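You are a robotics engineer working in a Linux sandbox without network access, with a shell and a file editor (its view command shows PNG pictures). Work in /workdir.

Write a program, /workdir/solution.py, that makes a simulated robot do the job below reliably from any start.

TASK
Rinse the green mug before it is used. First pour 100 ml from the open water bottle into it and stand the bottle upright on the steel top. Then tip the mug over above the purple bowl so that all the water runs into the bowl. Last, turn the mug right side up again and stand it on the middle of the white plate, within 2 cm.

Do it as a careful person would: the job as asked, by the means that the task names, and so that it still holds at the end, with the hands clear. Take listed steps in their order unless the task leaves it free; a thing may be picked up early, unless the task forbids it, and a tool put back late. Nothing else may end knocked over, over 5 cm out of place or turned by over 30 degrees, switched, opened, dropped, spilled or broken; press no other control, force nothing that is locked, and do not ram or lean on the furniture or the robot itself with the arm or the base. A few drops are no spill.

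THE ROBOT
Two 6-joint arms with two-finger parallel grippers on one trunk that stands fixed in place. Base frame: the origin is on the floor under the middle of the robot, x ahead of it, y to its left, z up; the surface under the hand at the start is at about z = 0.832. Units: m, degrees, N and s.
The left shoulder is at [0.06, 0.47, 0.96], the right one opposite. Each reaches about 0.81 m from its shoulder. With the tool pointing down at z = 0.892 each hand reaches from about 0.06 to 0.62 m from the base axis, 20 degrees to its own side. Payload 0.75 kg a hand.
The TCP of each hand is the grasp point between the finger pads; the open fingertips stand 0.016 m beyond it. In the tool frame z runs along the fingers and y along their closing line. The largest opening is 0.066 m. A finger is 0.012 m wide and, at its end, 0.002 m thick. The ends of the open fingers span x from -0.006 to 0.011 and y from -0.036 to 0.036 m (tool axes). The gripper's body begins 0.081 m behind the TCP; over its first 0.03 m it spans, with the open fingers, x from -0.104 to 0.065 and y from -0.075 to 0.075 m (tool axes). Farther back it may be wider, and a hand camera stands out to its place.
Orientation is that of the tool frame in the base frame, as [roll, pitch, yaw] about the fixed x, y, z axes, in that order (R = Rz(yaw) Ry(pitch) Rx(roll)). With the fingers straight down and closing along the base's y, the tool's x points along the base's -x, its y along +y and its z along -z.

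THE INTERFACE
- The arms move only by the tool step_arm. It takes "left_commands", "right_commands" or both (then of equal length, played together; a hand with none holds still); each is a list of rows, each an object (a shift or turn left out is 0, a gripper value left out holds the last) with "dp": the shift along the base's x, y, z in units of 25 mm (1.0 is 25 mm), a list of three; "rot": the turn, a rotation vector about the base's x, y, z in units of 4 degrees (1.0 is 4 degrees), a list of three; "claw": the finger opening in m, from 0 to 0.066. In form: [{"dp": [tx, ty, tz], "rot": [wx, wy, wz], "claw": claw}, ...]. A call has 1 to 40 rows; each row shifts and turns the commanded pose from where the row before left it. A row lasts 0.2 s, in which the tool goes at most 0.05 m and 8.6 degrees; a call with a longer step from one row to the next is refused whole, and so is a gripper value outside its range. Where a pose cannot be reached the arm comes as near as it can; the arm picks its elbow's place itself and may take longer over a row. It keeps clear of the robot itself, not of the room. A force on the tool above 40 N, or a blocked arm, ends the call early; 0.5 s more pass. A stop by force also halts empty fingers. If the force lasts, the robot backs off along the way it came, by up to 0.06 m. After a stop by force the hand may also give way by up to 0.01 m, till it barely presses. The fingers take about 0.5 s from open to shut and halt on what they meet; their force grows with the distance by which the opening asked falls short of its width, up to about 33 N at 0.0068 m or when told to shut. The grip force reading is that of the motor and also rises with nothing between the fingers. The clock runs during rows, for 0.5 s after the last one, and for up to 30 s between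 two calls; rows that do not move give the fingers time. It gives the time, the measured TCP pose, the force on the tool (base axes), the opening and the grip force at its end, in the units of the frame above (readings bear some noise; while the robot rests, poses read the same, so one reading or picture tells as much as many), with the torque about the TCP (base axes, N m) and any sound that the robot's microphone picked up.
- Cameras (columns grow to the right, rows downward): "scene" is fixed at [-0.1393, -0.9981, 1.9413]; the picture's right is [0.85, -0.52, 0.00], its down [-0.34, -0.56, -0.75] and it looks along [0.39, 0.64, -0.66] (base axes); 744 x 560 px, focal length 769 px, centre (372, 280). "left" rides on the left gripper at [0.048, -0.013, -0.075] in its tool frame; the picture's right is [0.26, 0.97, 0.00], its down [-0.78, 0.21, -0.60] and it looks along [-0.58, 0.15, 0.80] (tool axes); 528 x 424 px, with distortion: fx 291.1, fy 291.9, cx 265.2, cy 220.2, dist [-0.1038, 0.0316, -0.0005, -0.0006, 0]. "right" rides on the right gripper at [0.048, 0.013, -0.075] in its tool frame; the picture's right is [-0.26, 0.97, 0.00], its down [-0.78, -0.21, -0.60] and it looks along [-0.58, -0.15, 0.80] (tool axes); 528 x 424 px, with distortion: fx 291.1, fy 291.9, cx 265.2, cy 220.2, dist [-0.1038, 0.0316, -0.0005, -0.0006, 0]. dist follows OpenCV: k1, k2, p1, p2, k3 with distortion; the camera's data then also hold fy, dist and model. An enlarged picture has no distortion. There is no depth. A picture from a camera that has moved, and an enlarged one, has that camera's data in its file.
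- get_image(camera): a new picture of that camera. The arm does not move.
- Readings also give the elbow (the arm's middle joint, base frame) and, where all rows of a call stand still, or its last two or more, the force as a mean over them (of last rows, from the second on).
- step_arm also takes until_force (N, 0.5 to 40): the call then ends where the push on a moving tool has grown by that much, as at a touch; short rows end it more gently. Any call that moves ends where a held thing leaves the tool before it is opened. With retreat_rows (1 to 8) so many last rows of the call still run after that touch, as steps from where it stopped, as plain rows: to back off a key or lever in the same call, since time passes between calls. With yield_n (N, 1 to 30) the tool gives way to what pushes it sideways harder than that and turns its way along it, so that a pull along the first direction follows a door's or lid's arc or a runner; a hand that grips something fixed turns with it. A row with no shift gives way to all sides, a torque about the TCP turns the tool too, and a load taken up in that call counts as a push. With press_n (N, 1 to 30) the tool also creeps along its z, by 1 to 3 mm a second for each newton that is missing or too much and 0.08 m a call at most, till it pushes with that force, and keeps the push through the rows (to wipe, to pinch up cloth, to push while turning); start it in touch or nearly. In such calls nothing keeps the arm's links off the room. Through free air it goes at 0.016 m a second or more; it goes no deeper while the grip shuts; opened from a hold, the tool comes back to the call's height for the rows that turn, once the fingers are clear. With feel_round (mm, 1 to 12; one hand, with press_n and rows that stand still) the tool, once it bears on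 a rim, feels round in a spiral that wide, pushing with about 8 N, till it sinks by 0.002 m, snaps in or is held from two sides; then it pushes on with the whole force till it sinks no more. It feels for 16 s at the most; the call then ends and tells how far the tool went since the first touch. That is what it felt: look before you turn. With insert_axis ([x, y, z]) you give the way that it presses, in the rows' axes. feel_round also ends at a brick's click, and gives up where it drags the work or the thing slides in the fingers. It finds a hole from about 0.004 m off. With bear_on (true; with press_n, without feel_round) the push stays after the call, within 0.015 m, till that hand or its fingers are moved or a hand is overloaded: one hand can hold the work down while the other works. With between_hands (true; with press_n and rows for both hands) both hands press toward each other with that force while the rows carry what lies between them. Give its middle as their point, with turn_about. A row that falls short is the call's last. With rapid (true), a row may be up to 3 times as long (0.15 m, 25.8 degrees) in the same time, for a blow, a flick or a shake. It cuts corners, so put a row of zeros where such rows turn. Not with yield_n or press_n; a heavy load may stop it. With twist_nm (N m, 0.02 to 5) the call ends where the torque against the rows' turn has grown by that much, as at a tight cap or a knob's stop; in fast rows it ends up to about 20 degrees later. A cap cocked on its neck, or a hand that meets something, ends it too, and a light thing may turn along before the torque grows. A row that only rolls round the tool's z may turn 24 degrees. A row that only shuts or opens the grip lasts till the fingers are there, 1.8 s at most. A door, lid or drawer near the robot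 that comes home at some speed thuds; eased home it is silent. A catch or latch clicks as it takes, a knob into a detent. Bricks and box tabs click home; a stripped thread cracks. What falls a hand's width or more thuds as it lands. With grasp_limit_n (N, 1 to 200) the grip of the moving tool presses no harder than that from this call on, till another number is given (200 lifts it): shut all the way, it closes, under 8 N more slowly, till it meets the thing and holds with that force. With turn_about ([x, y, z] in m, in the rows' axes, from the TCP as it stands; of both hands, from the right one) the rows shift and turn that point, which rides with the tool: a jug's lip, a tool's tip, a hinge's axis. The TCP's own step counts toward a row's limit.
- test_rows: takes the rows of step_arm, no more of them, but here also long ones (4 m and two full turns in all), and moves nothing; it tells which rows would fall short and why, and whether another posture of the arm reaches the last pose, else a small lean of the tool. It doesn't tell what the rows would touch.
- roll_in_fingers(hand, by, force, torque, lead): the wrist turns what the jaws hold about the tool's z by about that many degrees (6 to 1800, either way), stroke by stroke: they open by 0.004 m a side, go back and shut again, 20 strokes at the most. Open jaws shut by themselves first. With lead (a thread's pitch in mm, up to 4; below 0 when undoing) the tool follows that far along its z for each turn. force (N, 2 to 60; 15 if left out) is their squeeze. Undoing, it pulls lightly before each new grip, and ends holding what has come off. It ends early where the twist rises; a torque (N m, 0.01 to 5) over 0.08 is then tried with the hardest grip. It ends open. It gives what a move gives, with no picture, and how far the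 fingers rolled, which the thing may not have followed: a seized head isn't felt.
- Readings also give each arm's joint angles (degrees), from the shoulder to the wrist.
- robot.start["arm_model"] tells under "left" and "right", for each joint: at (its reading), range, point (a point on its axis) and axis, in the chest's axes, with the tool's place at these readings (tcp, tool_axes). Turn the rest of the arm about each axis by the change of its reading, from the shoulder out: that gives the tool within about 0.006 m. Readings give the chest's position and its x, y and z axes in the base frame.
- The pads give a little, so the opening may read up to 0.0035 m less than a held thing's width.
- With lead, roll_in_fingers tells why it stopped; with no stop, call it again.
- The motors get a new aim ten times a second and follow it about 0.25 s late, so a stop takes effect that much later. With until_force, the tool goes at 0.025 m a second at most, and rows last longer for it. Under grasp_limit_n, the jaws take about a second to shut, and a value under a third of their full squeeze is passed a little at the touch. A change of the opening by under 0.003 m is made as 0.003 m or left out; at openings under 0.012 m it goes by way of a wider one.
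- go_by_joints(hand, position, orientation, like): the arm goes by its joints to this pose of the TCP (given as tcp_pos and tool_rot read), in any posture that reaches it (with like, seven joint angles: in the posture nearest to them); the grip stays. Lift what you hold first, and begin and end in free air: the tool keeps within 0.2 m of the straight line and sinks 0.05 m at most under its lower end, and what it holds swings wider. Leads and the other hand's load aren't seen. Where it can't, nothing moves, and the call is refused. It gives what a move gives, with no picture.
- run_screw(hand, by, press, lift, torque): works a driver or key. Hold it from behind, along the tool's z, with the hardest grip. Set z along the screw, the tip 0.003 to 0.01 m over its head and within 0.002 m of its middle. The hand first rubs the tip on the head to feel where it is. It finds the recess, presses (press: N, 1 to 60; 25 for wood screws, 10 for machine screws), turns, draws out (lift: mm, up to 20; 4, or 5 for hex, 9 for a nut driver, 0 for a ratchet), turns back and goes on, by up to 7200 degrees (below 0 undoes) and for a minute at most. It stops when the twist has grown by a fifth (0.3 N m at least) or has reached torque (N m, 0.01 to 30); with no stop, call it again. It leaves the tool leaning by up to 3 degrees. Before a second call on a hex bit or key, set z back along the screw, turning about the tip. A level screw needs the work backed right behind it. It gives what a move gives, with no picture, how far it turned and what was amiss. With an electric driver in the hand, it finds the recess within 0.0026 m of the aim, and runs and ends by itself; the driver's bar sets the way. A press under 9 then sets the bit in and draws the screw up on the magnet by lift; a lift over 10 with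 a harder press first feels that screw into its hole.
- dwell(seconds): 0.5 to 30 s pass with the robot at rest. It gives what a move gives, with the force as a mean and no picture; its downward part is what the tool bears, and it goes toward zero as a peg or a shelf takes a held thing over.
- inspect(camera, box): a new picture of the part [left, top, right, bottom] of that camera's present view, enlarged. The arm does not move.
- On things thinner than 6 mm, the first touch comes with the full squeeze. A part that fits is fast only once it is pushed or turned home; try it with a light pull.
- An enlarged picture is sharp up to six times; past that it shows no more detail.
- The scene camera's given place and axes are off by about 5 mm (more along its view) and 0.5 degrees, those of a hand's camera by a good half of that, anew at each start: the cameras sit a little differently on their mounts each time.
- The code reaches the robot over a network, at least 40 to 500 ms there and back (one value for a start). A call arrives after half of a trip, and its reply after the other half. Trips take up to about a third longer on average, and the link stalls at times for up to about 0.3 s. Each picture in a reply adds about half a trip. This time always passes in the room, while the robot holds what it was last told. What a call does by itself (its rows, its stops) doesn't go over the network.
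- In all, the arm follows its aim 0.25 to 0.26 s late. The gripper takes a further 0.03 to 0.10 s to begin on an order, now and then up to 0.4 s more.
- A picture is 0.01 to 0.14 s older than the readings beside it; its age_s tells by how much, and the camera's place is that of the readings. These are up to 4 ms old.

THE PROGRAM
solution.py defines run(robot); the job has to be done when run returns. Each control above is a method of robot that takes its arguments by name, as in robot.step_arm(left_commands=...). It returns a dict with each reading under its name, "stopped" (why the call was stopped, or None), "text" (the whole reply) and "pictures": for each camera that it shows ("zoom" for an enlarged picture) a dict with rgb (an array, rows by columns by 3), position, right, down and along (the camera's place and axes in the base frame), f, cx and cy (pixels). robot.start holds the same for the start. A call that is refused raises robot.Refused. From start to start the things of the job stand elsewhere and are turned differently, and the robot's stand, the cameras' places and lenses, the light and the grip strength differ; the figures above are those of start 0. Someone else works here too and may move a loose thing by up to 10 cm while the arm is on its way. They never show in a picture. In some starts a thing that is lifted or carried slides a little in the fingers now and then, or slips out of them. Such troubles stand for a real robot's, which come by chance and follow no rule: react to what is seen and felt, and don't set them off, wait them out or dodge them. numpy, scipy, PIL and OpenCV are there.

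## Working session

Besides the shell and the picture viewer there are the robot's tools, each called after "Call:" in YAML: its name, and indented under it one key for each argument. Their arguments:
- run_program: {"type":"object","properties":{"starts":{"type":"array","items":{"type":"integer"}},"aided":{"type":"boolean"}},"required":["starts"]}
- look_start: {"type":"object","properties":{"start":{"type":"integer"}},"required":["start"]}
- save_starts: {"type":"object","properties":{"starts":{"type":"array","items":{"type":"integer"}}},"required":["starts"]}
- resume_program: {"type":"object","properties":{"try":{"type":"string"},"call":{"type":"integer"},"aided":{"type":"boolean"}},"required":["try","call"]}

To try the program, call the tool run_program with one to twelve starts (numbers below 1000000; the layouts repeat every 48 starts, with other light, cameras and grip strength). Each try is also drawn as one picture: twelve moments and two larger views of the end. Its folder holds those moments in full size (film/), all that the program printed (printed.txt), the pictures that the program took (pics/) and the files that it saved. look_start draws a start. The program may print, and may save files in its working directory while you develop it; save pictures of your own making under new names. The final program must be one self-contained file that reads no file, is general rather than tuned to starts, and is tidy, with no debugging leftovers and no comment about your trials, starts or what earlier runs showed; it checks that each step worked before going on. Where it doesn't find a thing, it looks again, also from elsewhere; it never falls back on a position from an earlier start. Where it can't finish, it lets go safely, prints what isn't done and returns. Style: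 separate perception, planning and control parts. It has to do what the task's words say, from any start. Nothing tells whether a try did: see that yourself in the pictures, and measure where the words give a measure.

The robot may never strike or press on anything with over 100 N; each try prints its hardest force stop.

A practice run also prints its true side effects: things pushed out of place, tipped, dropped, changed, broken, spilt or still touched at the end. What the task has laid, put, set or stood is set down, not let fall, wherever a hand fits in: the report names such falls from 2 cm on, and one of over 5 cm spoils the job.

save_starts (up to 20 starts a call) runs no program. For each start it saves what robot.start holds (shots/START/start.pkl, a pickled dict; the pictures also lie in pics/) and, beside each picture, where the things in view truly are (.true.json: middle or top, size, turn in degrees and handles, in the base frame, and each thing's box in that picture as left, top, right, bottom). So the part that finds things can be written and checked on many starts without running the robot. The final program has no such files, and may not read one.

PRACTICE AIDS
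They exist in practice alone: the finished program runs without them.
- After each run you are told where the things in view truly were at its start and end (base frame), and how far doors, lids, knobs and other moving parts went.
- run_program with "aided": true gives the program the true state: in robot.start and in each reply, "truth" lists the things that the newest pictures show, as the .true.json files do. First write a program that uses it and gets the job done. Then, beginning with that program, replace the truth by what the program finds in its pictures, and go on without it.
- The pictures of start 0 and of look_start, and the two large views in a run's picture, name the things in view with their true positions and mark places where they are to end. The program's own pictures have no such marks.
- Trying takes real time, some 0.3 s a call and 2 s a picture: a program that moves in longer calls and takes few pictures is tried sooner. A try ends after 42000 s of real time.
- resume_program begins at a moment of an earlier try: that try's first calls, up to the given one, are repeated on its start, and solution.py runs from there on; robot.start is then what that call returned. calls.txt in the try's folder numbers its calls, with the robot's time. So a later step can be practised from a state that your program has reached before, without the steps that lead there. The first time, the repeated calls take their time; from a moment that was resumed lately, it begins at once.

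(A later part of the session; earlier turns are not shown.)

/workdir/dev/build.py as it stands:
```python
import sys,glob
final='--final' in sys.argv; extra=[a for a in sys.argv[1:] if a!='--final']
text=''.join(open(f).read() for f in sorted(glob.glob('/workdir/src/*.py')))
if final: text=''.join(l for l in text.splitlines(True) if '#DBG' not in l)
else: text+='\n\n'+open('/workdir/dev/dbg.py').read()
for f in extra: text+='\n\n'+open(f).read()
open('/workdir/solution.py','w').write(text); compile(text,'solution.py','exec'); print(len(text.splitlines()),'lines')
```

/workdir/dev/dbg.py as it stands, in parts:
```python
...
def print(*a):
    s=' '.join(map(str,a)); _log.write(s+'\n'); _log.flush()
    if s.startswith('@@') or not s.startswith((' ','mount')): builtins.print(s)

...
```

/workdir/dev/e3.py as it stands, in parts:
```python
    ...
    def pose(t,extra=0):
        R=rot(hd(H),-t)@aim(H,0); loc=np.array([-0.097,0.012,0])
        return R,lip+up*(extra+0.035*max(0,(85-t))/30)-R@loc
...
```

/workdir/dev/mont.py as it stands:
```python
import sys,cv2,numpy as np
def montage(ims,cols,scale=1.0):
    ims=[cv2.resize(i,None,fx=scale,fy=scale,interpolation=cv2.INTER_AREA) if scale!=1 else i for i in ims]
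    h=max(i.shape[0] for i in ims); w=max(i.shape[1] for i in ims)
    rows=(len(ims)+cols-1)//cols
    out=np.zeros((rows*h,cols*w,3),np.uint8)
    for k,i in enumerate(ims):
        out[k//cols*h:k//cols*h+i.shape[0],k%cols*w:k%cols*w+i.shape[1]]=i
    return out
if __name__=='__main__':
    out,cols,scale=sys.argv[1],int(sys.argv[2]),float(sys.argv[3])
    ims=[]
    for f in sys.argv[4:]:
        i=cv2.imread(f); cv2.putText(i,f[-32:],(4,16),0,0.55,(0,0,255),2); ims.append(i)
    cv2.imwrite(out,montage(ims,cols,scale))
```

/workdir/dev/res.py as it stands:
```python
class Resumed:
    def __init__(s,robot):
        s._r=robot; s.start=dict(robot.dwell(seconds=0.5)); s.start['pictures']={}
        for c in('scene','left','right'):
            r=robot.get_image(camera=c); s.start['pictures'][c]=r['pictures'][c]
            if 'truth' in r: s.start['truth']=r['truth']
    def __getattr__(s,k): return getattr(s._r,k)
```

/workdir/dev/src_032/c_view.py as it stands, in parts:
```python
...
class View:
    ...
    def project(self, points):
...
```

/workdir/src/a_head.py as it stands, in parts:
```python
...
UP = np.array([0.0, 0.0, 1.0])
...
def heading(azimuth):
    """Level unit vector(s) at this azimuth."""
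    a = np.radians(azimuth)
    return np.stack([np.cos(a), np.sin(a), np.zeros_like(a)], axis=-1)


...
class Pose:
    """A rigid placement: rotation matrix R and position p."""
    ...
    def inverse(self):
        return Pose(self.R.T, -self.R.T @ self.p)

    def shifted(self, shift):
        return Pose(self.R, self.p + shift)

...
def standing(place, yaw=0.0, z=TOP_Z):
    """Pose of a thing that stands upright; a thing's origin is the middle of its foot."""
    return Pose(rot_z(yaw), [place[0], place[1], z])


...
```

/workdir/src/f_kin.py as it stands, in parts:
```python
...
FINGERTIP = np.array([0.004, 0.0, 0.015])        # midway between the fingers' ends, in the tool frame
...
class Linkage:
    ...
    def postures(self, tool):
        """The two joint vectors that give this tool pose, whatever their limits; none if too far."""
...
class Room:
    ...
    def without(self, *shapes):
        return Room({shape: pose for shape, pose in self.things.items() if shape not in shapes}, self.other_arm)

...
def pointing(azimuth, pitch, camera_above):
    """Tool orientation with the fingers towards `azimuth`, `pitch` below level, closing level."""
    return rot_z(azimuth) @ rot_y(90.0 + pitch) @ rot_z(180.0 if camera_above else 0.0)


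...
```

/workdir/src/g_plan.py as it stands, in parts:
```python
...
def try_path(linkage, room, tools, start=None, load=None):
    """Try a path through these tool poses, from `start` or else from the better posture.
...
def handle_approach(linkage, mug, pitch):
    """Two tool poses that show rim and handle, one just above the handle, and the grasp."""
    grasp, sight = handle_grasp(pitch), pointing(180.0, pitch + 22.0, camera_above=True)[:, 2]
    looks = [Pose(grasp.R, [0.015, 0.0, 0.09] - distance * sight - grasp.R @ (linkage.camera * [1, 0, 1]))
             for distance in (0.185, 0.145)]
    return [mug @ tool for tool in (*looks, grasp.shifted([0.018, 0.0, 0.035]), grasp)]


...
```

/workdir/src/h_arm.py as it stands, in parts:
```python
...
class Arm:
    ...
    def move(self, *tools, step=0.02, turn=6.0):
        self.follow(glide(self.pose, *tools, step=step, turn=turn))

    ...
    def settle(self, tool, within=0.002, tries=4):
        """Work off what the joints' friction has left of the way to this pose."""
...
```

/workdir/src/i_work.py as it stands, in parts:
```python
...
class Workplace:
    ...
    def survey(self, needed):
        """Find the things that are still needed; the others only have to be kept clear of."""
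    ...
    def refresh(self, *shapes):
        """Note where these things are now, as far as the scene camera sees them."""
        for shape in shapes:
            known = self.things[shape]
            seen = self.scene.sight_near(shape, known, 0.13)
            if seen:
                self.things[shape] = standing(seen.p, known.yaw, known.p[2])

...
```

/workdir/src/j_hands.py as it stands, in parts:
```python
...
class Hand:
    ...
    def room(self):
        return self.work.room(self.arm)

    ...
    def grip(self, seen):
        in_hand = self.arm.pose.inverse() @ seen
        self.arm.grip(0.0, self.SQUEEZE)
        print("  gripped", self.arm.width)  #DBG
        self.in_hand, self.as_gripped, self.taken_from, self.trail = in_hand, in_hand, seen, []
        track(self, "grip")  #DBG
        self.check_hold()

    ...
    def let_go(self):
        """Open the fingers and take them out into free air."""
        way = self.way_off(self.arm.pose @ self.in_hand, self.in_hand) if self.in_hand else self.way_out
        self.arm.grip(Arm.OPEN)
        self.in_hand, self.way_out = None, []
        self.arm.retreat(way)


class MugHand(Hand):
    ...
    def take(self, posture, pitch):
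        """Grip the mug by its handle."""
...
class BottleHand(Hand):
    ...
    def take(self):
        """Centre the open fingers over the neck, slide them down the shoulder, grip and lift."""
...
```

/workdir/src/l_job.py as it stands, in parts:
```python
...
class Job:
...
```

```bash
cd /workdir; cat > dev/p11.py <<'EOF'
CASES=[(40.,0.039,0.057),(55.,0.035,0.038),(55.,0.036,0.052),(65.,0.038,0.0495),(47.,0.036,0.047)]
def run(robot):
    global handle_grasp
    robot=Resumed(robot); job=Job(robot); w=job.work; h=job.mug; arm=h.arm
    w.things.update({Bowl:standing([.7,.17])}); w.survey((Bottle,Mug,Plate)); w.things[Mug]=standing(w.things[Mug].p,159,.841)
    def tilt(save=False):
        r=robot.inspect(camera='scene',box=[int(x) for x in np.concatenate([w.scene.first.project(arm.pose.p)+d for d in([-62,-46],[62,46])])])
        if save: cv2.imwrite('s%03d.jpg'%arm.time,r['pictures']['zoom']['rgb'][:,:,::-1])
        return [t for t in r['truth'] if t['name'].endswith('mug')][0].get('tilt') or 0
    del robot.start['truth']
    for pitch,out,up in CASES:
        def handle_grasp(p):
            R = pointing(180.0, p, camera_above=True)
            return Pose(R, [out, 0.0, up] - R @ FINGERTIP)
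        tr=try_path(h.linkage,h.room().without(Mug),handle_approach(h.linkage,w.things[Mug],pitch))
        h.take(tr.postures[0],pitch); p0=arm.pose; o=[]
        arm.move(arm.pose.shifted(.028*UP),step=.008); t=tilt(True); o.append((arm.width,t))
        for F in (20,12,8,5,3,2):
            if t>14: break
            arm.grip(0.,F); t=tilt(); o.append((F,arm.width,t))
        print('@@',pitch,out,up,*o); tilt(True)
        arm.move(p0.shifted(-.004*UP),step=.006); arm.settle(p0,.004,2); h.let_go()
EOF
python3 dev/build.py dev/res.py dev/p11.py
```

```text
2031 lines
```

Call:
resume_program:
  try: "045_start15"
  call: 188
  aided: true

```text
start 15: the program ran to its end; ended at 330 s after 183 calls; force stops 0; side effects: none; picture: runs/052_start15/film.png
truly, at the start (base frame, m): sparkling water bottle middle [0.3, -0.323, 0.938], turned 135.0 degrees; mug middle [0.298, 0.231, 0.879], turned -90.0 degrees; steel draining top top [0.54, -0.01, 0.832], turned -90.0 degrees; purple mixing bowl middle [0.692, 0.181, 0.879], turned 26.0 degrees; dinner plate middle [0.37, 0.004, 0.844], turned -90.0 degrees; lid middle [0.48, -0.25, 0.838], turned -90.0 degrees
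truly, at the end (base frame, m): sparkling water bottle middle [0.304, -0.324, 0.938], turned 146.0 degrees; mug middle [0.366, -0.039, 0.886], turned 151.0 degrees; steel draining top top [0.54, -0.01, 0.832], turned -90.0 degrees; purple mixing bowl middle [0.692, 0.181, 0.879], turned 26.0 degrees; dinner plate middle [0.372, -0.002, 0.844], turned -88.0 degrees; lid middle [0.48, -0.25, 0.838], turned -90.0 degrees
@@ 40.0 0.039 0.057 (0.0099, 1) (20, 0.0099, 1) (12, 0.0099, 1) (8, 0.0102, 2) (5, 0.0102, 2) (3, 0.0102, 17)
@@ 55.0 0.035 0.038 (0.0085, 3) (20, 0.0088, 3) (12, 0.0088, 3) (8, 0.0092, 13) (5, 0.0092, 13) (3, 0.0095, 14) (2, 0.0095, 14)
@@ 55.0 0.036 0.052 (0.0088, 1) (20, 0.0088, 1) (12, 0.0092, 1) (8, 0.0092, 2) (5, 0.0092, 2) (3, 0.0095, 14) (2, 0.0095, 14)
@@ 65.0 0.038 0.0495 (0.0085, 2) (20, 0.0088, 3) (12, 0.0088, 4) (8, 0.0088, 5) (5, 0.0088, 5) (3, 0.0095, 13) (2, 0.0095, 13)
@@ 47.0 0.036 0.047 (0.0085, 3) (20, 0.0088, 6) (12, 0.0088, 13) (8, 0.0092, 15)
```

Call:
resume_program:
  try: "045_start18"
  call: 185
  aided: true

```text
start 18: the program ran to its end; ended at 344 s after 167 calls; force stops 0; side effects: none; picture: runs/053_start18/film.png
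truly, at the start (base frame, m): sparkling water bottle middle [0.314, -0.373, 0.938], turned 86.0 degrees; mug middle [0.25, 0.227, 0.879], turned -90.0 degrees; steel draining top top [0.54, -0.11, 0.832], turned -90.0 degrees; purple mixing bowl middle [0.698, 0.174, 0.879], turned 170.0 degrees; dinner plate middle [0.32, 0.014, 0.844], turned -86.0 degrees; lid middle [0.48, -0.35, 0.838], turned -90.0 degrees
truly, at the end (base frame, m): sparkling water bottle middle [0.31, -0.368, 0.938], turned 72.0 degrees; mug middle [0.329, -0.024, 0.886], turned 163.0 degrees; steel draining top top [0.54, -0.11, 0.832], turned -90.0 degrees; purple mixing bowl middle [0.698, 0.174, 0.879], turned 170.0 degrees; dinner plate middle [0.322, 0.011, 0.844], turned -85.0 degrees; lid middle [0.48, -0.35, 0.838], turned -90.0 degrees
@@ 40.0 0.039 0.057 (0.0103, 3) (20, 0.0106, 3) (12, 0.0106, 4) (8, 0.0106, 18)
@@ 55.0 0.035 0.038 (0.0085, 2) (20, 0.0087, 3) (12, 0.009, 3) (8, 0.0092, 3) (5, 0.0092, 12) (3, 0.0094, 13) (2, 0.0094, 13)
@@ 55.0 0.036 0.052 (0.0087, 2) (20, 0.009, 2) (12, 0.009, 3) (8, 0.0092, 12) (5, 0.0092, 12) (3, 0.0092, 13) (2, 0.0092, 13)
@@ 65.0 0.038 0.0495 (0.009, 3) (20, 0.0092, 7) (12, 0.0092, 8) (8, 0.0092, 8) (5, 0.0094, 9) (3, 0.0094, 14) (2, 0.0094, 14)
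@@ 47.0 0.036 0.047 (0.0087, 3) (20, 0.009, 6) (12, 0.0092, 15)
```

```bash
cd /workdir; cat > dev/p12.py <<'EOF'
CASES=[(55.,0.030,0.046)]*4
def run(robot):
    global handle_grasp
    robot=Resumed(robot); job=Job(robot); w=job.work; h=job.mug; arm=h.arm
    w.things.update({Bowl:standing([.7,.17])}); w.survey((Bottle,Mug,Plate)); w.things[Mug]=standing(w.things[Mug].p,159,.841)
    def tilt(save=False):
        r=robot.inspect(camera='scene',box=[int(x) for x in np.concatenate([w.scene.first.project(arm.pose.p)+d for d in([-62,-46],[62,46])])])
        if save: cv2.imwrite('s%03d.jpg'%arm.time,r['pictures']['zoom']['rgb'][:,:,::-1])
        t=[t for t in r['truth'] if t['name'].endswith('mug')][0]
        o.append((arm.width,t.get('tilt') or 0,(arm.pose.inverse()(t['centre'])*1e3).round().astype(int).tolist())); return o[-1][1]
    del robot.start['truth']
    for pitch,out,up in CASES:
        def handle_grasp(p):
            R = pointing(180.0, p, camera_above=True)
            return Pose(R, [out, 0.0, up] - R @ FINGERTIP)
        tr=try_path(h.linkage,h.room().without(Mug),handle_approach(h.linkage,w.things[Mug],pitch))
        h.take(tr.postures[0],pitch); p0=arm.pose.shifted(.006*heading(159.)); o=[]; tilt(True)
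        arm.move(arm.pose.shifted(.025*UP),step=.008); t=tilt(True)
        arm.move(arm.pose.shifted(.09*UP),step=.012); t=tilt(True)
        print('@@',pitch,out,up,*o)
        if t>45: break
        arm.move(p0.shifted(-.004*UP),step=.006); arm.settle(p0,.004,2); h.let_go()
EOF
python3 dev/build.py dev/res.py dev/p12.py
```

```text
2031 lines
```

Call:
resume_program:
  try: "045_start15"
  call: 188
  aided: true

```text
start 15: the program crashed; ended at 210 s after 52 calls; force stops 0; side effects: mug is still touched; picture: runs/054_start15/film.png
truly, at the start (base frame, m): sparkling water bottle middle [0.3, -0.323, 0.938], turned 135.0 degrees; mug middle [0.298, 0.231, 0.879], turned -90.0 degrees; steel draining top top [0.54, -0.01, 0.832], turned -90.0 degrees; purple mixing bowl middle [0.692, 0.181, 0.879], turned 26.0 degrees; dinner plate middle [0.37, 0.004, 0.844], turned -90.0 degrees; lid middle [0.48, -0.25, 0.838], turned -90.0 degrees
truly, at the end (base frame, m): sparkling water bottle middle [0.304, -0.324, 0.938], turned 146.0 degrees; mug middle [0.34, -0.02, 0.886], turned 157.0 degrees; steel draining top top [0.54, -0.01, 0.832], turned -90.0 degrees; purple mixing bowl middle [0.692, 0.181, 0.879], turned 26.0 degrees; dinner plate middle [0.37, 0.004, 0.844], turned -90.0 degrees; lid middle [0.48, -0.25, 0.838], turned -90.0 degrees
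@@ 55.0 0.03 0.046 (0.0085, 0, [24, 21, 24]) (0.0085, 8, [20, 20, 28]) (0.0085, 8, [23, 18, 29])
Traceback (most recent call last):
  File "solution.py", line 2026, in run
    h.take(tr.postures[0],pitch); p0=arm.pose.shifted(.006*heading(159.)); o=[]; tilt(True)
    ~~~~~~^^^^^^^^^^^^^^^^^^^^^^
  File "solution.py", line 1585, in take
    self.grip(seen)
    ~~~~~~~~~^^^^^^
  File "solution.py", line 1479, in grip
    self.check_hold()
    ~~~~~~~~~~~~~~~^^
  File "solution.py", line 1486, in check_hold
    raise Lost(f"the {self.shape.name} is not in the fingers")
<run_path>.Lost: the mug is not in the fingers
```

```bash
cd /workdir/runs/054_start15; grep -v 'handle score\|sight' log.txt | cut -c1-130 | head -50; python3 ../../dev/mont.py /tmp/m106.jpg 3 0.85 s*.jpg $(ls d*_handle.jpg | sed -n '2p;4p;$p')
```

```text
mount [0.4538 5.0814 3.1311] 0.7271248585469013
mount [-1.3915 -2.3135  0.6683] 0.9073695620974979
  handle [ 0.3482 -0.0068  0.8335] 159.3 [-1.6  1.6  0. ] 0.92 [0.1 0.1 0.3 0.7 0.3 0.2]
    end 0 [ 0.1  1.  -0.3  1.  -0.3  1. ]
  stage 0 off [-2.0211 27.2149  0.5289] 2.8
    settled left [ 0.3 -0.6  0.6] 0.3 0 lead [-0.2 -2.7  0.4 -0.3 -0.7  0.3]
  handle [ 0.3539 -0.0052  0.8339] 160.3 [-1.5  1.3  0. ] 0.89 [0.1 0.1 0.2 0.6 0.3 0.2]
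    end 1 [-0.2  1.  -1.4  1.  -0.3  1. ]
  stage 1 off [ 4.2252  1.117  -0.3269] 1.0
    settled left [-0.7  0.7  1. ] 0.3 0 lead [ 0.  -0.1 -0.1  0.  -0.3  0.1]
  handle [ 0.3608 -0.0005  0.8348] 161.1 [-0.5  0.6  0. ] 0.96 [0.2 0.1 0.6 0.8 0.4 0.4]
    end 2 [-0.2  1.  -1.   1.  -0.   1. ]
  stage 2 off [ 6.229   1.7876 -0.3803] 1.6
    settled left [ 0.3 -0.5 -0.4] 0.2 0 lead [-0.2 -0.2 -0.8  0.1  0.2 -0.6]
  handle [ 0.3611 -0.0004  0.8352] 161.3 [-0.3  0.4  0. ] 0.91 [0.1 0.1 0.5 0.8 0.3 0.3]
    end 2 [-0.2  1.  -1.   1.   0.   1. ]
  stage 2 off [-0.414  -0.0498  0.6278] 0.5
    settled left [0.6 0.4 0.2] 0.5 0 lead [-0.  -0.1 -0.8 -0.6 -0.1  0.3]
  handle [ 0.3654 -0.0016  0.8372] 161.6 [-0.5 -0.8 -0. ] 0.94 [0.2 0.2 0.7 1.  0.4 0.4]
    end 3 [-0.4  0.9 -0.5  0.9 -0.1  1. ]
  stage 3 off [ 2.4876 -1.5411  1.0048] 1.6
  gripped 0.0085
@@ 55.0 0.03 0.046 (0.0085, 0, [24, 21, 24]) (0.0085, 8, [20, 20, 28]) (0.0085, 8, [23, 18, 29])
    settled left [-2.2 -1.3  0. ] 0.6 1 lead [-0.3  0.  -0.3 -0.1  0.6 -0.3]
  handle [ 0.3524 -0.0123  0.8329] 159.6 [-1.5  1.5  0. ] 0.93 [0.1 0.1 0.3 0.6 0.3 0.2]
    end 0 [ 0.1  1.  -0.2  1.  -0.6  1. ]
  stage 0 off [ 1.9655 20.8937  0.1723] 2.6
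    settled left [-0.5  0.1 -0.5] 0.3 0 lead [-0.3 -2.4 -0.3 -0.1 -0.2 -0.1]
  handle [ 0.3581 -0.0106  0.8334] 160.6 [-1.5  1.5  0. ] 0.89 [0.1 0.1 0.2 0.5 0.3 0.2]
    end 1 [-0.1  1.  -1.5  1.  -0.3  1. ]
  stage 1 off [5.9661 0.868  1.014 ] 1.1
    settled left [ 1.6 -0.5  2.8] 0.3 0 lead [ 0.2 -0.1  0.  -0.3 -0.2  0.2]
  handle [ 0.3647 -0.007   0.8348] 161.4 [-0.7  0.6  0. ] 0.94 [0.1 0.1 0.5 0.8 0.3 0.3]
    end 2 [-0.1  1.  -1.2  1.  -0.   1. ]
  stage 2 off [ 3.2537  2.0634 -1.9841] 1.6
    settled left [-0.5  0.5 -0.6] 0.3 0 lead [-0.1 -0.1 -0.8 -0.6 -0.3  0.4]
  handle [ 0.369  -0.008   0.8368] 161.4 [-1.  -0.5 -0. ] 0.94 [0.2 0.3 0.9 1.2 0.5 0.5]
    end 3 [-0.5  0.9 -0.5  0.9 -0.1  1. ]
  stage 3 off [ 3.6936 -1.149   1.79  ] 1.4
    settled left [-0.2 -0.1 -0.7] 0.2 0 lead [-0.1 -0.2  0.1 -0.8 -0.4  0.5]
  handle [ 0.3701 -0.0077  0.8373] 161.6 [-0.9 -1.  -0. ] 0.93 [0.2 0.3 0.7 1.1 0.4 0.4]
    end 3 [-0.4  0.9 -0.4  0.9 -0.1  1. ]
  stage 3 off [0.7284 0.0491 0.811 ] 0.8
  gripped 0.0609
```

View /tmp/m106.jpg

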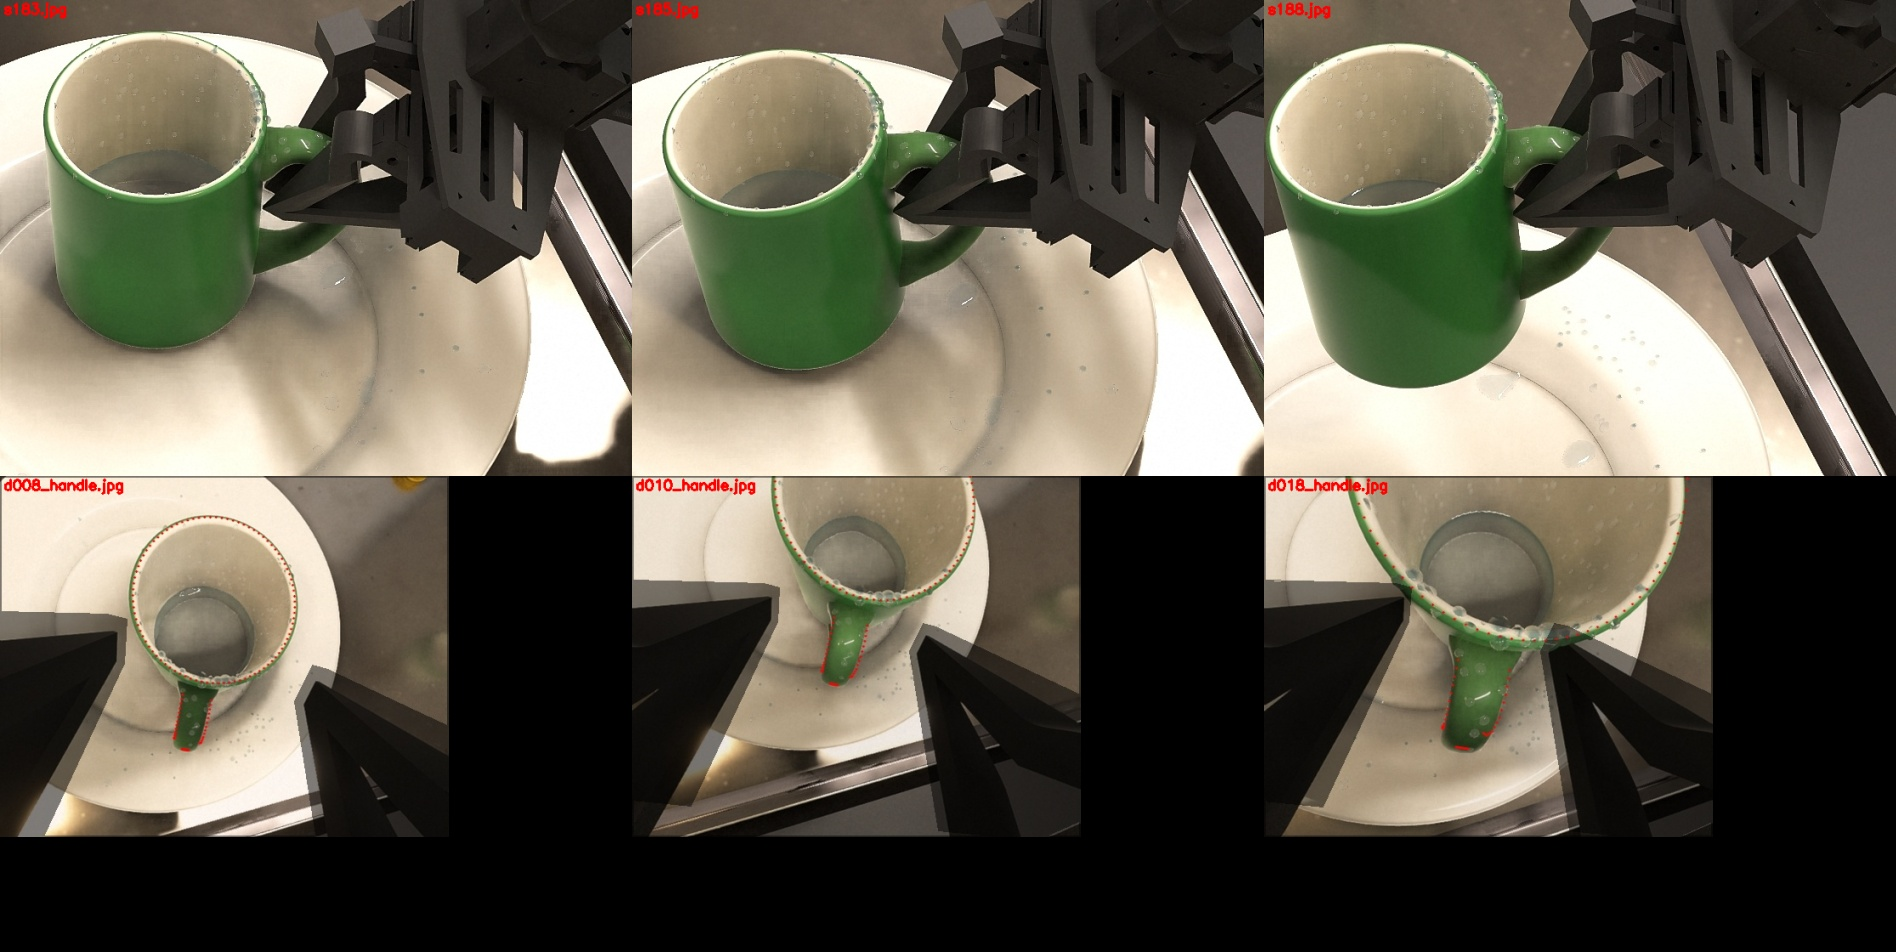

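```bash
cd /workdir/runs/054_start15; tail -4 calls.txt; grep -n step_arm calls.txt | head -12 | tr '\n' ';'; ls film; python3 ../../dev/mont.py /tmp/m107.jpg 2 0.8 $(ls film/* | tail -2)
```

```text
237 207.2 s inspect
238 208.2 s step_arm
239 208.4 s inspect
240 210.1 s step_arm
18:18 14.2 s step_arm;22:22 17.1 s step_arm;24:24 19.0 s step_arm;26:26 21.0 s step_arm;27:27 23.4 s step_arm;34:34 33.0 s step_arm;40:40 36.6 s step_arm;41:41 37.5 s step_arm;47:47 40.6 s step_arm;48:48 41.5 s step_arm;49:49 42.6 s step_arm;50:50 43.8 s step_arm;00_165s.png
01_167s.png
02_168s.png
03_169s.png
04_170s.png
05_170s.png
06_170s.png
07_171s.png
08_182s.png
09_193s.png
10_203s.png
11_210s.png
```

View /tmp/m107.jpg

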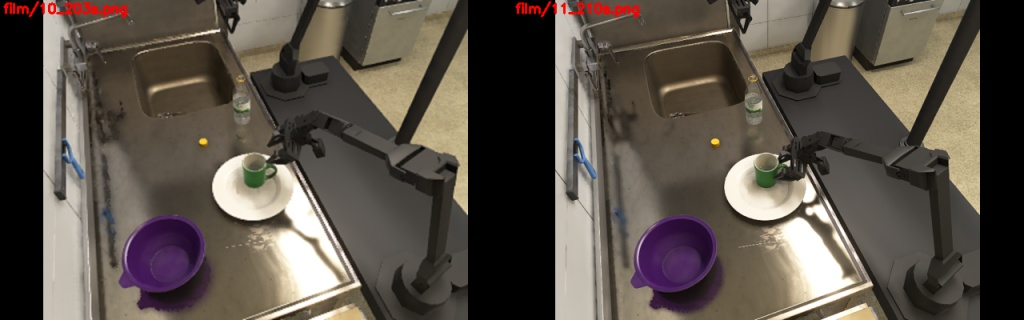

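```bash
cd /workdir; cat > dev/p12.py <<'EOF'
CASES=[(55.,0.046)]*3+[(47.,0.052)]*2+[(40.,0.057)]*2
def run(robot):
    global handle_grasp
    robot=Resumed(robot); job=Job(robot); w=job.work; h=job.mug; arm=h.arm
    w.things.update({Bowl:standing([.7,.17])}); w.survey((Bottle,Mug,Plate)); w.things[Mug]=standing(w.things[Mug].p,159,.841)
    def tilt(save=False):
        r=robot.inspect(camera='scene',box=[int(x) for x in np.concatenate([w.scene.first.project(arm.pose.p)+d for d in([-62,-46],[62,46])])])
        if save: cv2.imwrite('s%03d.jpg'%arm.time,r['pictures']['zoom']['rgb'][:,:,::-1])
        t=[t for t in r['truth'] if t['name'].endswith('mug')][0]
        c=(arm.pose.inverse()(t['centre'])*1e3).round().astype(int)
        o.append('%d(%d,%d)'%(t.get('tilt') or 0,c[0],c[2])); return t.get('tilt') or 0
    del robot.start['truth']
    h.grip=lambda seen: setattr(h,'in_hand',arm.pose.inverse()@seen)
    for pitch,up in CASES:
        def handle_grasp(p):
            R = pointing(180.0, p, camera_above=True)
            return Pose(R, [0.040, 0.0, up+.0054*np.cos(np.radians(p))] - R @ [0.0094,0,0.015])
        tr=try_path(h.linkage,h.room().without(Mug),handle_approach(h.linkage,w.things[Mug],pitch))
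        h.take(tr.postures[0],pitch); o=[]
        arm.grip(.024); p0=arm.pose.shifted(-.006*heading(159.)); arm.move(p0,step=.002); arm.grip(0.); tilt(True); p0=arm.pose
        for k in range(4):
            if k: arm.grip(.024); arm.move(p0.shifted(-.002*heading(159.)),step=.002); arm.grip(0.)
            arm.move(arm.pose.shifted(.12*UP),step=.012); t=tilt(True)
            arm.move(p0.shifted(-.004*UP),step=.008); arm.settle(p0,.003,2)
            if t>14: break
        print('@@',pitch,up,*o)
        h.let_go(); w.refresh(Mug)
EOF
python3 dev/build.py dev/res.py dev/p12.py
```

```text
2036 lines
```

Call:
resume_program:
  try: "045_start15"
  call: 188
  aided: true

```text
start 15: the program crashed; ended at 436 s after 210 calls; force stops 1, the hardest at 42 N; side effects: mug tipped; mug is still touched; picture: runs/055_start15/film.png
truly, at the start (base frame, m): sparkling water bottle middle [0.3, -0.323, 0.938], turned 135.0 degrees; mug middle [0.298, 0.231, 0.879], turned -90.0 degrees; steel draining top top [0.54, -0.01, 0.832], turned -90.0 degrees; purple mixing bowl middle [0.692, 0.181, 0.879], turned 26.0 degrees; dinner plate middle [0.37, 0.004, 0.844], turned -90.0 degrees; lid middle [0.48, -0.25, 0.838], turned -90.0 degrees
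truly, at the end (base frame, m): sparkling water bottle middle [0.304, -0.324, 0.938], turned 146.0 degrees; mug middle [0.328, -0.027, 0.907], turned 161.0 degrees; steel draining top top [0.54, -0.01, 0.832], turned -90.0 degrees; purple mixing bowl middle [0.692, 0.181, 0.879], turned 26.0 degrees; dinner plate middle [0.37, 0.004, 0.844], turned -90.0 degrees; lid middle [0.48, -0.25, 0.838], turned -90.0 degrees
@@ 55.0 0.046 0(21,23) 1(22,23) 1(19,25) 2(20,24) 8(15,30)
@@ 55.0 0.046 0(27,20) 1(30,19) 1(28,23) 1(31,18) 4(27,25)
@@ 55.0 0.046 0(22,26) 1(26,25) 1(26,24) 4(25,27) 3(25,27)
Traceback (most recent call last):
  File "solution.py", line 2033, in run
    arm.move(p0.shifted(-.004*UP),step=.008); arm.settle(p0,.003,2)
                                              ~~~~~~~~~~^^^^^^^^^^^
  File "solution.py", line 1218, in settle
    self.move(tool, step=0.01)
    ~~~~~~~~~^^^^^^^^^^^^^^^^^
  File "solution.py", line 1202, in move
    self.follow(glide(self.pose, *tools, step=step, turn=turn))
    ~~~~~~~~~~~^^^^^^^^^^^^^^^^^^^^^^^^^^^^^^^^^^^^^^^^^^^^^^^^
  File "solution.py", line 1199, in follow
    raise Blocked(f"the {self.side} arm was stopped: {self.stopped}")
<run_path>.Blocked: the left arm was stopped: stopped in row 5 (left hand): the force on the tool passed its limit at 42 N (the readings are from after the stop); the commanded pose is now the measured one
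```

```bash
cd /workdir/runs/055_start15; ls s*.jpg | tr '\n' ' '; python3 ../../dev/mont.py /tmp/m108.jpg 4 0.6 $(ls s*.jpg | sed -n '1p;2p;5p') $(ls s*.jpg | tail -n +16)
```

```text
s193.jpg s196.jpg s208.jpg s221.jpg s232.jpg s264.jpg s267.jpg s278.jpg s291.jpg s303.jpg s333.jpg s336.jpg s349.jpg s361.jpg s374.jpg s403.jpg s406.jpg s417.jpg s430.jpg 
```

View /tmp/m108.jpg

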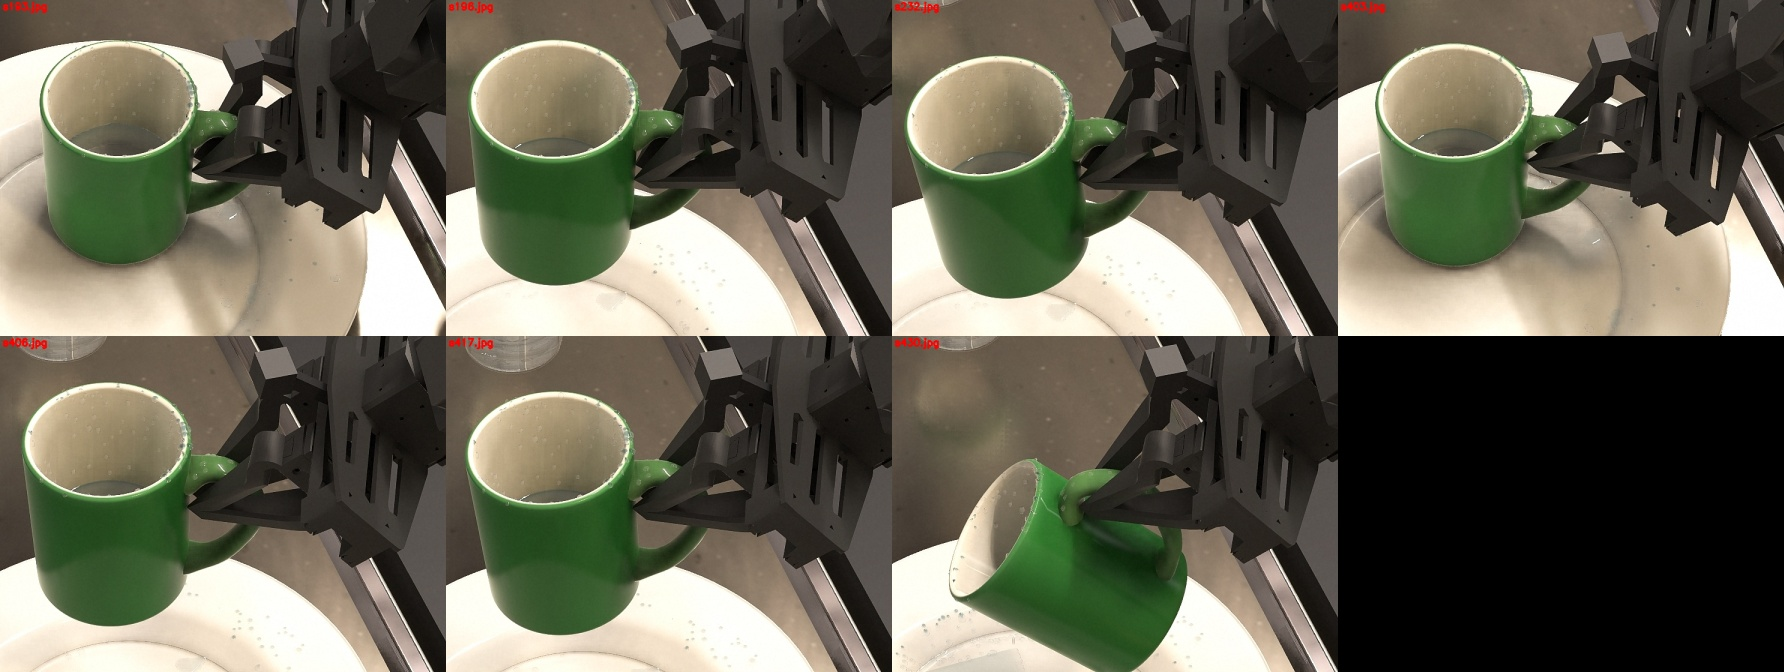

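```bash
cd /workdir/runs; for d in 044* 045* 05[2-5]*; do echo $d $(ls -l --time-style=+%T $d/solution.py $d/log.txt $d/film.png | awk '{print $7":"$6}' | sed 's/.*\///' | tr '\n' ' ') $(ls -lrt --time-style=+%T $d/*.jpg | head -1 | awk '{print $6}') calls $(wc -l < $d/calls.txt); done
```

```text
044_start14 film.png:00:00:00 log.txt:12:47:13 solution.py:12:45:57 12:46:00 calls 48
044_start3 film.png:00:00:00 log.txt:13:21:44 solution.py:12:45:57 12:46:00 calls 360
045_start15 film.png:00:00:00 log.txt:14:08:33 solution.py:13:24:55 13:24:59 calls 569
045_start16 film.png:00:00:00 log.txt:13:42:24 solution.py:13:24:55 13:24:59 calls 255
045_start17 film.png:00:00:00 log.txt:13:47:25 solution.py:13:24:55 13:24:59 calls 338
045_start18 film.png:00:00:00 log.txt:13:55:03 solution.py:13:24:54 13:24:57 calls 264
052_start15 film.png:00:00:00 log.txt:18:33:26 solution.py:18:16:59 18:18:29 calls 371
053_start18 film.png:00:00:00 log.txt:18:51:47 solution.py:18:34:19 18:36:36 calls 352
054_start15 film.png:00:00:00 log.txt:19:08:08 solution.py:18:57:22 18:59:02 calls 240
055_start15 film.png:00:00:00 log.txt:19:34:15 solution.py:19:11:19 19:12:53 calls 398
```

```bash
cd /workdir/runs; grep -n 'touch\|Trouble\|slide\|stripe\|track\|@@' 044_start3/log.txt | cut -c1-260 | sed -n '8,60p'; grep -n 'over plate\|touch\|@@ off' 045_start1[678]/log.txt | cut -c1-200; tail -5 045_start16/log.txt | cut -c1-120; python3 ../dev/mont.py /tmp/m109.jpg 4 0.6 045_start18/d040_bowl.jpg 045_start18/d055_bowl.jpg 045_start16/d050_plate.jpg 045_start16/d048_plate.jpg
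```

```text
75:    track mug carry 53 err [-3. -1. -1.] tilt 3 0 z 0.926 w 0.0085
77:    track mug hover 54 err [-3. -1. -1.] tilt 4 1 z 0.924 w 0.0085
78:    touch left 39 32/4.1 24/2.3 20/3.5 14/-1.3 13/3.4 8/3.6 4/3.7 3/5.5 2/5.8 1/6.6 -0/9.0 end [-0.9 -2.1 -0.4]
79:    track mug down 63 err [-1. -1.  1.] tilt 1 1 z 0.887 w 0.0088
84:@@ stood ([0.312, 0.018, 0.886], 0) 159
103:    track bottle grip 86 err [ 7. -7.  3.] tilt 0 0 z 0.939 w 0.0585
104:    track bottle carry 90 err [ 7. -9.  1.] tilt 1 1 z 1.002 w 0.058
105:  stripe 0.113 0.06449999999999995
108:    track bottle carry 93 err [13. -8. 51.] tilt 1 0 z 1.056 w 0.058
109:  stripe 0.113 None
110:    track bottle carry 97 err [ 0. 22. 37.] tilt 42 44 z 1.017 w 0.0578
111:  stripe 0.113 None
112:    slide bottle 48.5
113:Trouble while trying to f: the bottle has slid too far in the fingers
116:  stripe 0.113 None
117:  stripe 0.113 None
118:  stripe 0.113 None
119:    track bottle hover 105 err [  7. -10.  48.] tilt 2 1 z 1.027 w 0.0575
120:    touch none 34/2.3 30/2.2 26/3.2 22/1.6 18/2.7 14/2.1 10/1.9 5/2.5 1/3.0 -3/2.0 -6/2.3 -11/2.8 -14/2.3 -18/1.5 -22/2.1 -26/3.5 -30/2.7 -34/1.8 -38/2.7 -43/3.0 -46/2.7
121:Trouble while trying to put the bottle down: the bottle met no support
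124:  stripe 0.113 None
125:  stripe 0.113 None
126:  stripe 0.113 None
127:    track bottle hover 128 err [  7. -10.  48.] tilt 2 1 z 1.028 w 0.0575
128:    touch none 35/1.7 31/3.5 27/2.0 24/2.8 20/1.1 16/2.8 12/3.0 7/2.9 4/0.6 -0/2.1 -5/2.7 -9/2.0 -12/2.0 -16/2.2 -20/2.1 -24/2.8 -28/2.6 -32/2.6 -37/3.4 -41/2.1 -45/2.8 -48/3.6
129:Trouble while trying to put the bottle down: the bottle met no support
132:  stripe 0.113 None
133:  stripe 0.113 None
134:  stripe 0.113 None
135:    track bottle hover 150 err [  7. -10.  48.] tilt 2 1 z 1.027 w 0.0575
136:    touch none 35/2.7 31/2.3 27/2.8 22/1.0 17/2.7 15/2.3 11/2.7 6/2.9 2/2.6 -2/2.5 -6/3.1 -10/2.4 -14/2.4 -18/1.8 -21/2.3 -25/2.2 -29/2.2 -34/2.7 -37/3.4 -41/3.2 -46/2.8
137:Trouble while trying to put the bottle down: the bottle met no support
166:    track bottle grip 208 err [ 6. -9.  3.] tilt 0 0 z 0.939 w 0.0592
167:    track bottle carry 211 err [  8. -10.   1.] tilt 1 1 z 1.002 w 0.0587
168:  stripe 0.06349999999999995 0.06349999999999995
171:    track bottle carry 214 err [12. -8.  3.] tilt 1 0 z 1.015 w 0.0587
172:  stripe 0.06349999999999995 None
173:    track bottle carry 218 err [ 13. -10.   4.] tilt 43 45 z 0.977 w 0.0585
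174:  stripe 0.06349999999999995 None
175:    slide bottle 0.0
182:  stripe 0.06349999999999995 None
240:@@ measured 92.3 0.152 30.06
241:  stripe 0.06349999999999995 None
242:@@ measured 109.2 0.155 34.6
243:@@ free 0.21017868429632985
244:@@ dumped -1
045_start16/log.txt:39:    touch left 41 34/5.7 30/5.0 26/4.8 23/3.7 18/3.9 15/4.9 11/4.5 6/4.5 3/6.1 2/8.9 end [ 0.6 -1.   2. ]
045_start16/log.txt:133:    touch right 41 34/3.5 30/4.8 26/3.1 22/4.2 19/2.9 15/3.3 11/2.8 7/3.8 2/4.1 -1/3.6 -5/3.1 -6/13.7 end [ 0.  -0.6 -5.8]
045_start16/log.txt:177:  over plate [-11.6   5.2  57.5]
045_start16/log.txt:182:  over plate [-1.4 -0.9 39.9]
045_start16/log.txt:184:    touch left 41 37/2.7 28/3.8 24/3.8 21/3.2 17/2.9 13/2.6 8/4.2 5/2.9 3/4.7 3/7.6 end [ 0.4 -1.4  2.6]
045_start16/log.txt:188:  over plate [ 0.7 -3.   4.5]
045_start16/log.txt:191:@@ off 17.9
045_start17/log.txt:43:    touch left 42 35/4.3 30/4.1 26/5.4 23/5.3 18/4.9 14/2.4 11/4.6 7/4.1 3/4.1 0/6.9 -0/11.6 end [ 0.5 -0.9 -0.4]
045_start17/log.txt:77:    touch right 42 35/2.8 31/3.2 27/2.6 23/2.7 18/1.8 14/2.2 11/2.8 6/2.7 1/2.4 -0/6.9 end [ 0.6  0.3 -0.1]
045_start17/log.txt:184:    touch right 42 34/0.8 29/2.8 26/3.1 22/3.6 18/2.6 15/3.0 10/3.2 7/8.2 end [-0.1  0.2  7.3]
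045_start17/log.txt:232:  over plate [-8.5 -2.5 62.4]
045_start17/log.txt:234:    touch left 39 32/3.7 24/3.3 21/3.9 16/3.3 13/2.9 8/2.9 3/0.3 0/2.4 -1/3.4 -1/7.9 end [ 1.2 -0.1 -0.8]
045_start17/log.txt:238:  over plate [ 1.7 -0.8  2.1]
045_start17/log.txt:241:@@ off 11.0
045_start18/log.txt:44:  over plate [-11.9   6.1  64.9]
045_start18/log.txt:49:  over plate [-0.1 -0.7 41.9]
045_start18/log.txt:51:    touch left 38 32/2.9 26/3.8 22/3.0 17/4.1 13/2.9 9/3.5 4/1.6 3/6.3 3/7.7 end [ 1.4 -1.2  2.6]
045_start18/log.txt:55:  over plate [ 0.9 -1.5  4. ]
045_start18/log.txt:145:    touch right 42 33/3.2 28/4.1 24/3.3 21/3.6 17/3.3 13/3.2 10/4.2 6/3.1 2/5.1 -1/9.8 end [ 0.6  0.8 -1.1]
045_start18/log.txt:197:  over plate [-9.9 -5.4 65.4]
045_start18/log.txt:199:    touch left 38 32/3.6 24/3.7 20/3.4 16/3.3 12/4.2 8/3.4 4/3.9 2/3.2 1/5.9 -1/8.3 end [ 1.   0.1 -0.6]
045_start18/log.txt:203:  over plate [3.2 1.  2.4]
045_start18/log.txt:206:@@ off 11.6
  over plate [ 0.7 -3.   4.5]
  sight right plate 0 0.95 0.95 fit [ 0.3426 -0.0345  0.8334] 3.9 0.91 0.7
  sight right mug 0 0.6 0.67 fit [ 0.3538 -0.0476  0.8455] 3.5 0.92 0.5
@@ off 17.9
The job is done.
```

View /tmp/m109.jpg

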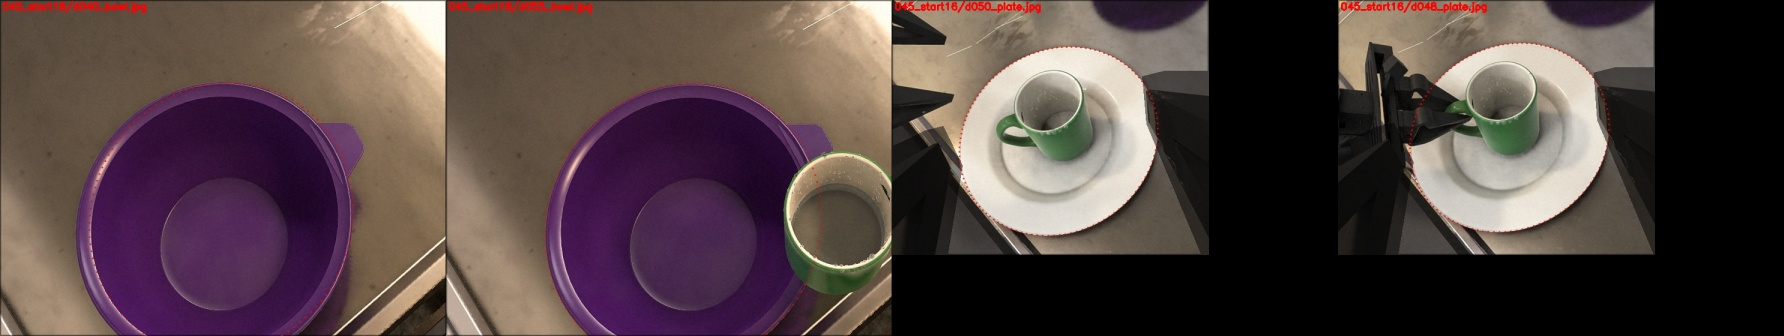

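```bash
cd /workdir; tail -18 runs/045_start16/calls.txt | tr '\n' ';'; cat > dev/p9.py <<'EOF'
def run(robot):
    robot=Resumed(robot); job=Job(robot); w=job.work; h=job.mug; arm=h.arm
    def say(k):
        r=robot.get_image(camera='left'); t=[t for t in r['truth'] if t['name'].endswith('mug')][0]
        print('@@',k,round(arm.time,1),arm.pose.p,arm.joints.round(1),arm.width,arm.force,{k:v for k,v in t.items() if k in('centre','tilt','turn','yaw','turned')})
    say(0)
    for c in (.02,.04,.066): arm.grip(c); say(c)
EOF
python3 dev/build.py dev/res.py dev/p9.py; ls runs/045_start16/film
```

```text
238 203.9 s step_arm;239 204.7 s step_arm;240 205.5 s step_arm;241 205.6 s inspect;242 205.9 s get_image;243 206.1 s inspect;244 206.2 s get_image;245 206.5 s inspect;246 208.9 s step_arm;247 211.6 s step_arm;248 211.7 s get_image;249 211.9 s inspect;250 212.0 s get_image;251 212.2 s inspect;252 213.5 s step_arm;253 216.3 s go_by_joints;254 217.5 s step_arm;255 220.1 s go_by_joints;2016 lines
00_0s.png
01_2s.png
02_20s.png
03_39s.png
04_47s.png
05_73s.png
06_90s.png
07_106s.png
08_138s.png
09_157s.png
10_182s.png
11_220s.png
```

Call:
resume_program:
  try: "045_start16"
  call: 245
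  aided: true

```text
start 16: the program ran to its end; ended at 213 s after 11 calls; force stops 0; side effects: none; picture: runs/056_start16/film.png
truly, at the start (base frame, m): sparkling water bottle middle [0.295, -0.357, 0.938], turned -82.0 degrees; mug middle [0.273, 0.256, 0.879], turned -90.0 degrees; purple mixing bowl middle [0.681, 0.127, 0.879], turned 62.0 degrees; dinner plate middle [0.331, -0.03, 0.844], turned -90.0 degrees; lid middle [0.48, -0.25, 0.838], turned -90.0 degrees
truly, at the end (base frame, m): sparkling water bottle middle [0.303, -0.358, 0.938], turned -65.0 degrees; mug middle [0.334, -0.028, 0.886], turned 147.0 degrees; steel draining top top [0.54, -0.01, 0.832], turned -90.0 degrees; purple mixing bowl middle [0.681, 0.127, 0.879], turned 62.0 degrees; dinner plate middle [0.331, -0.03, 0.844], turned -90.0 degrees; lid middle [0.48, -0.25, 0.838], turned -90.0 degrees
@@ 0 207.6 [ 0.2887 -0.0112  0.9124] [ 75.9  22.1 102.5 -65.3  35.1 -87.5] 0.0092 [ 0.5 -5.   6.8] {'centre': [0.33, -0.025, 0.891], 'yaw': 147.0, 'tilt': 6}
@@ 0.02 210.2 [ 0.2886 -0.0112  0.9124] [ 75.9  22.1 102.6 -65.6  35.2 -87.1] 0.0202 [-0.5 -0.8  1.7] {'centre': [0.334, -0.028, 0.886], 'yaw': 147.0, 'tilt': 0}
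@@ 0.04 211.7 [ 0.2887 -0.0113  0.9125] [ 75.9  22.1 102.6 -65.6  35.1 -87. ] 0.0403 [-0.3 -1.2  1.2] {'centre': [0.334, -0.028, 0.886], 'yaw': 147.0, 'tilt': 0}
@@ 0.066 213.2 [ 0.2891 -0.0105  0.9123] [ 75.9  22.1 102.6 -65.6  35.3 -86.9] 0.066 [ 0.2  5.9 -0.5] {'centre': [0.334, -0.028, 0.886], 'yaw': 147.0, 'tilt': 0}
```

```bash
cd /workdir/runs; sed -n '172,191p' 045_start16/log.txt | cut -c1-170; python3 ../dev/mont.py /tmp/m110.jpg 4 0.9 045_start16/d048_plate.jpg 045_start16/d049_mug.jpg 045_start16/d050_plate.jpg 045_start16/d051_mug.jpg
```

```text
    plan look at the plate 1.58
    plan reach the plate 1.21
  held [0.79, 0.77, 0.8, 0.6, 0.82, 0.78, 0.77, 0.8, 0.28, 0.5] 0.82 [-1.8  3.   1.4] [-2.4 -0.2 -0.8]
  sight right plate 0 0.77 0.73 fit [ 0.3425 -0.0348  0.8337] 3.9 0.7 0.8
  sight right mug 0 0.61 0.92 fit [ 0.3342 -0.0329  0.8998] 0.6 0.86 0.5
  over plate [-11.6   5.2  57.5]
    settled left [-0.1 -1.6  0. ] 0.2 1 lead [-0.2 -2.7 -0.8 -0.4 -0.1  0.2]
  held [0.79, 0.78, 0.81, 0.77, 0.75, 0.78, 0.78, 0.79, 0.55, 0.78] 0.78 [-0.8  1.   0.5] [-0.8 -0.3 -1.2]
  sight right plate 0 0.87 0.72 fit [ 0.3424 -0.0348  0.8342] 3.7 0.7 0.9
  sight right mug 0 0.66 0.89 fit [ 0.3456 -0.0394  0.8835] 3.4 0.92 0.5
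  over plate [-1.4 -0.9 39.9]
    settled left [-1.   0.9 -1.2] 0.6 1 lead [-0.2 -3.  -1.  -0.3 -0.1 -0.2]
    touch left 41 37/2.7 28/3.8 24/3.8 21/3.2 17/2.9 13/2.6 8/4.2 5/2.9 3/4.7 3/7.6 end [ 0.4 -1.4  2.6]
  held [0.79, 0.79, 0.84, 0.76, 0.7, 0.79, 0.79, 0.82, 0.46, 0.56] 0.84 [ 1.5 -5.8 -1.3] [2.4 0.4 2.6]
  sight right plate 0 0.84 0.87 fit [ 0.3423 -0.0347  0.8343] 3.7 0.83 0.8
  sight right mug 0 0.69 0.7 fit [ 0.3497 -0.0423  0.8485] 3.5 0.93 0.5
  over plate [ 0.7 -3.   4.5]
  sight right plate 0 0.95 0.95 fit [ 0.3426 -0.0345  0.8334] 3.9 0.91 0.7
  sight right mug 0 0.6 0.67 fit [ 0.3538 -0.0476  0.8455] 3.5 0.92 0.5
@@ off 17.9
```

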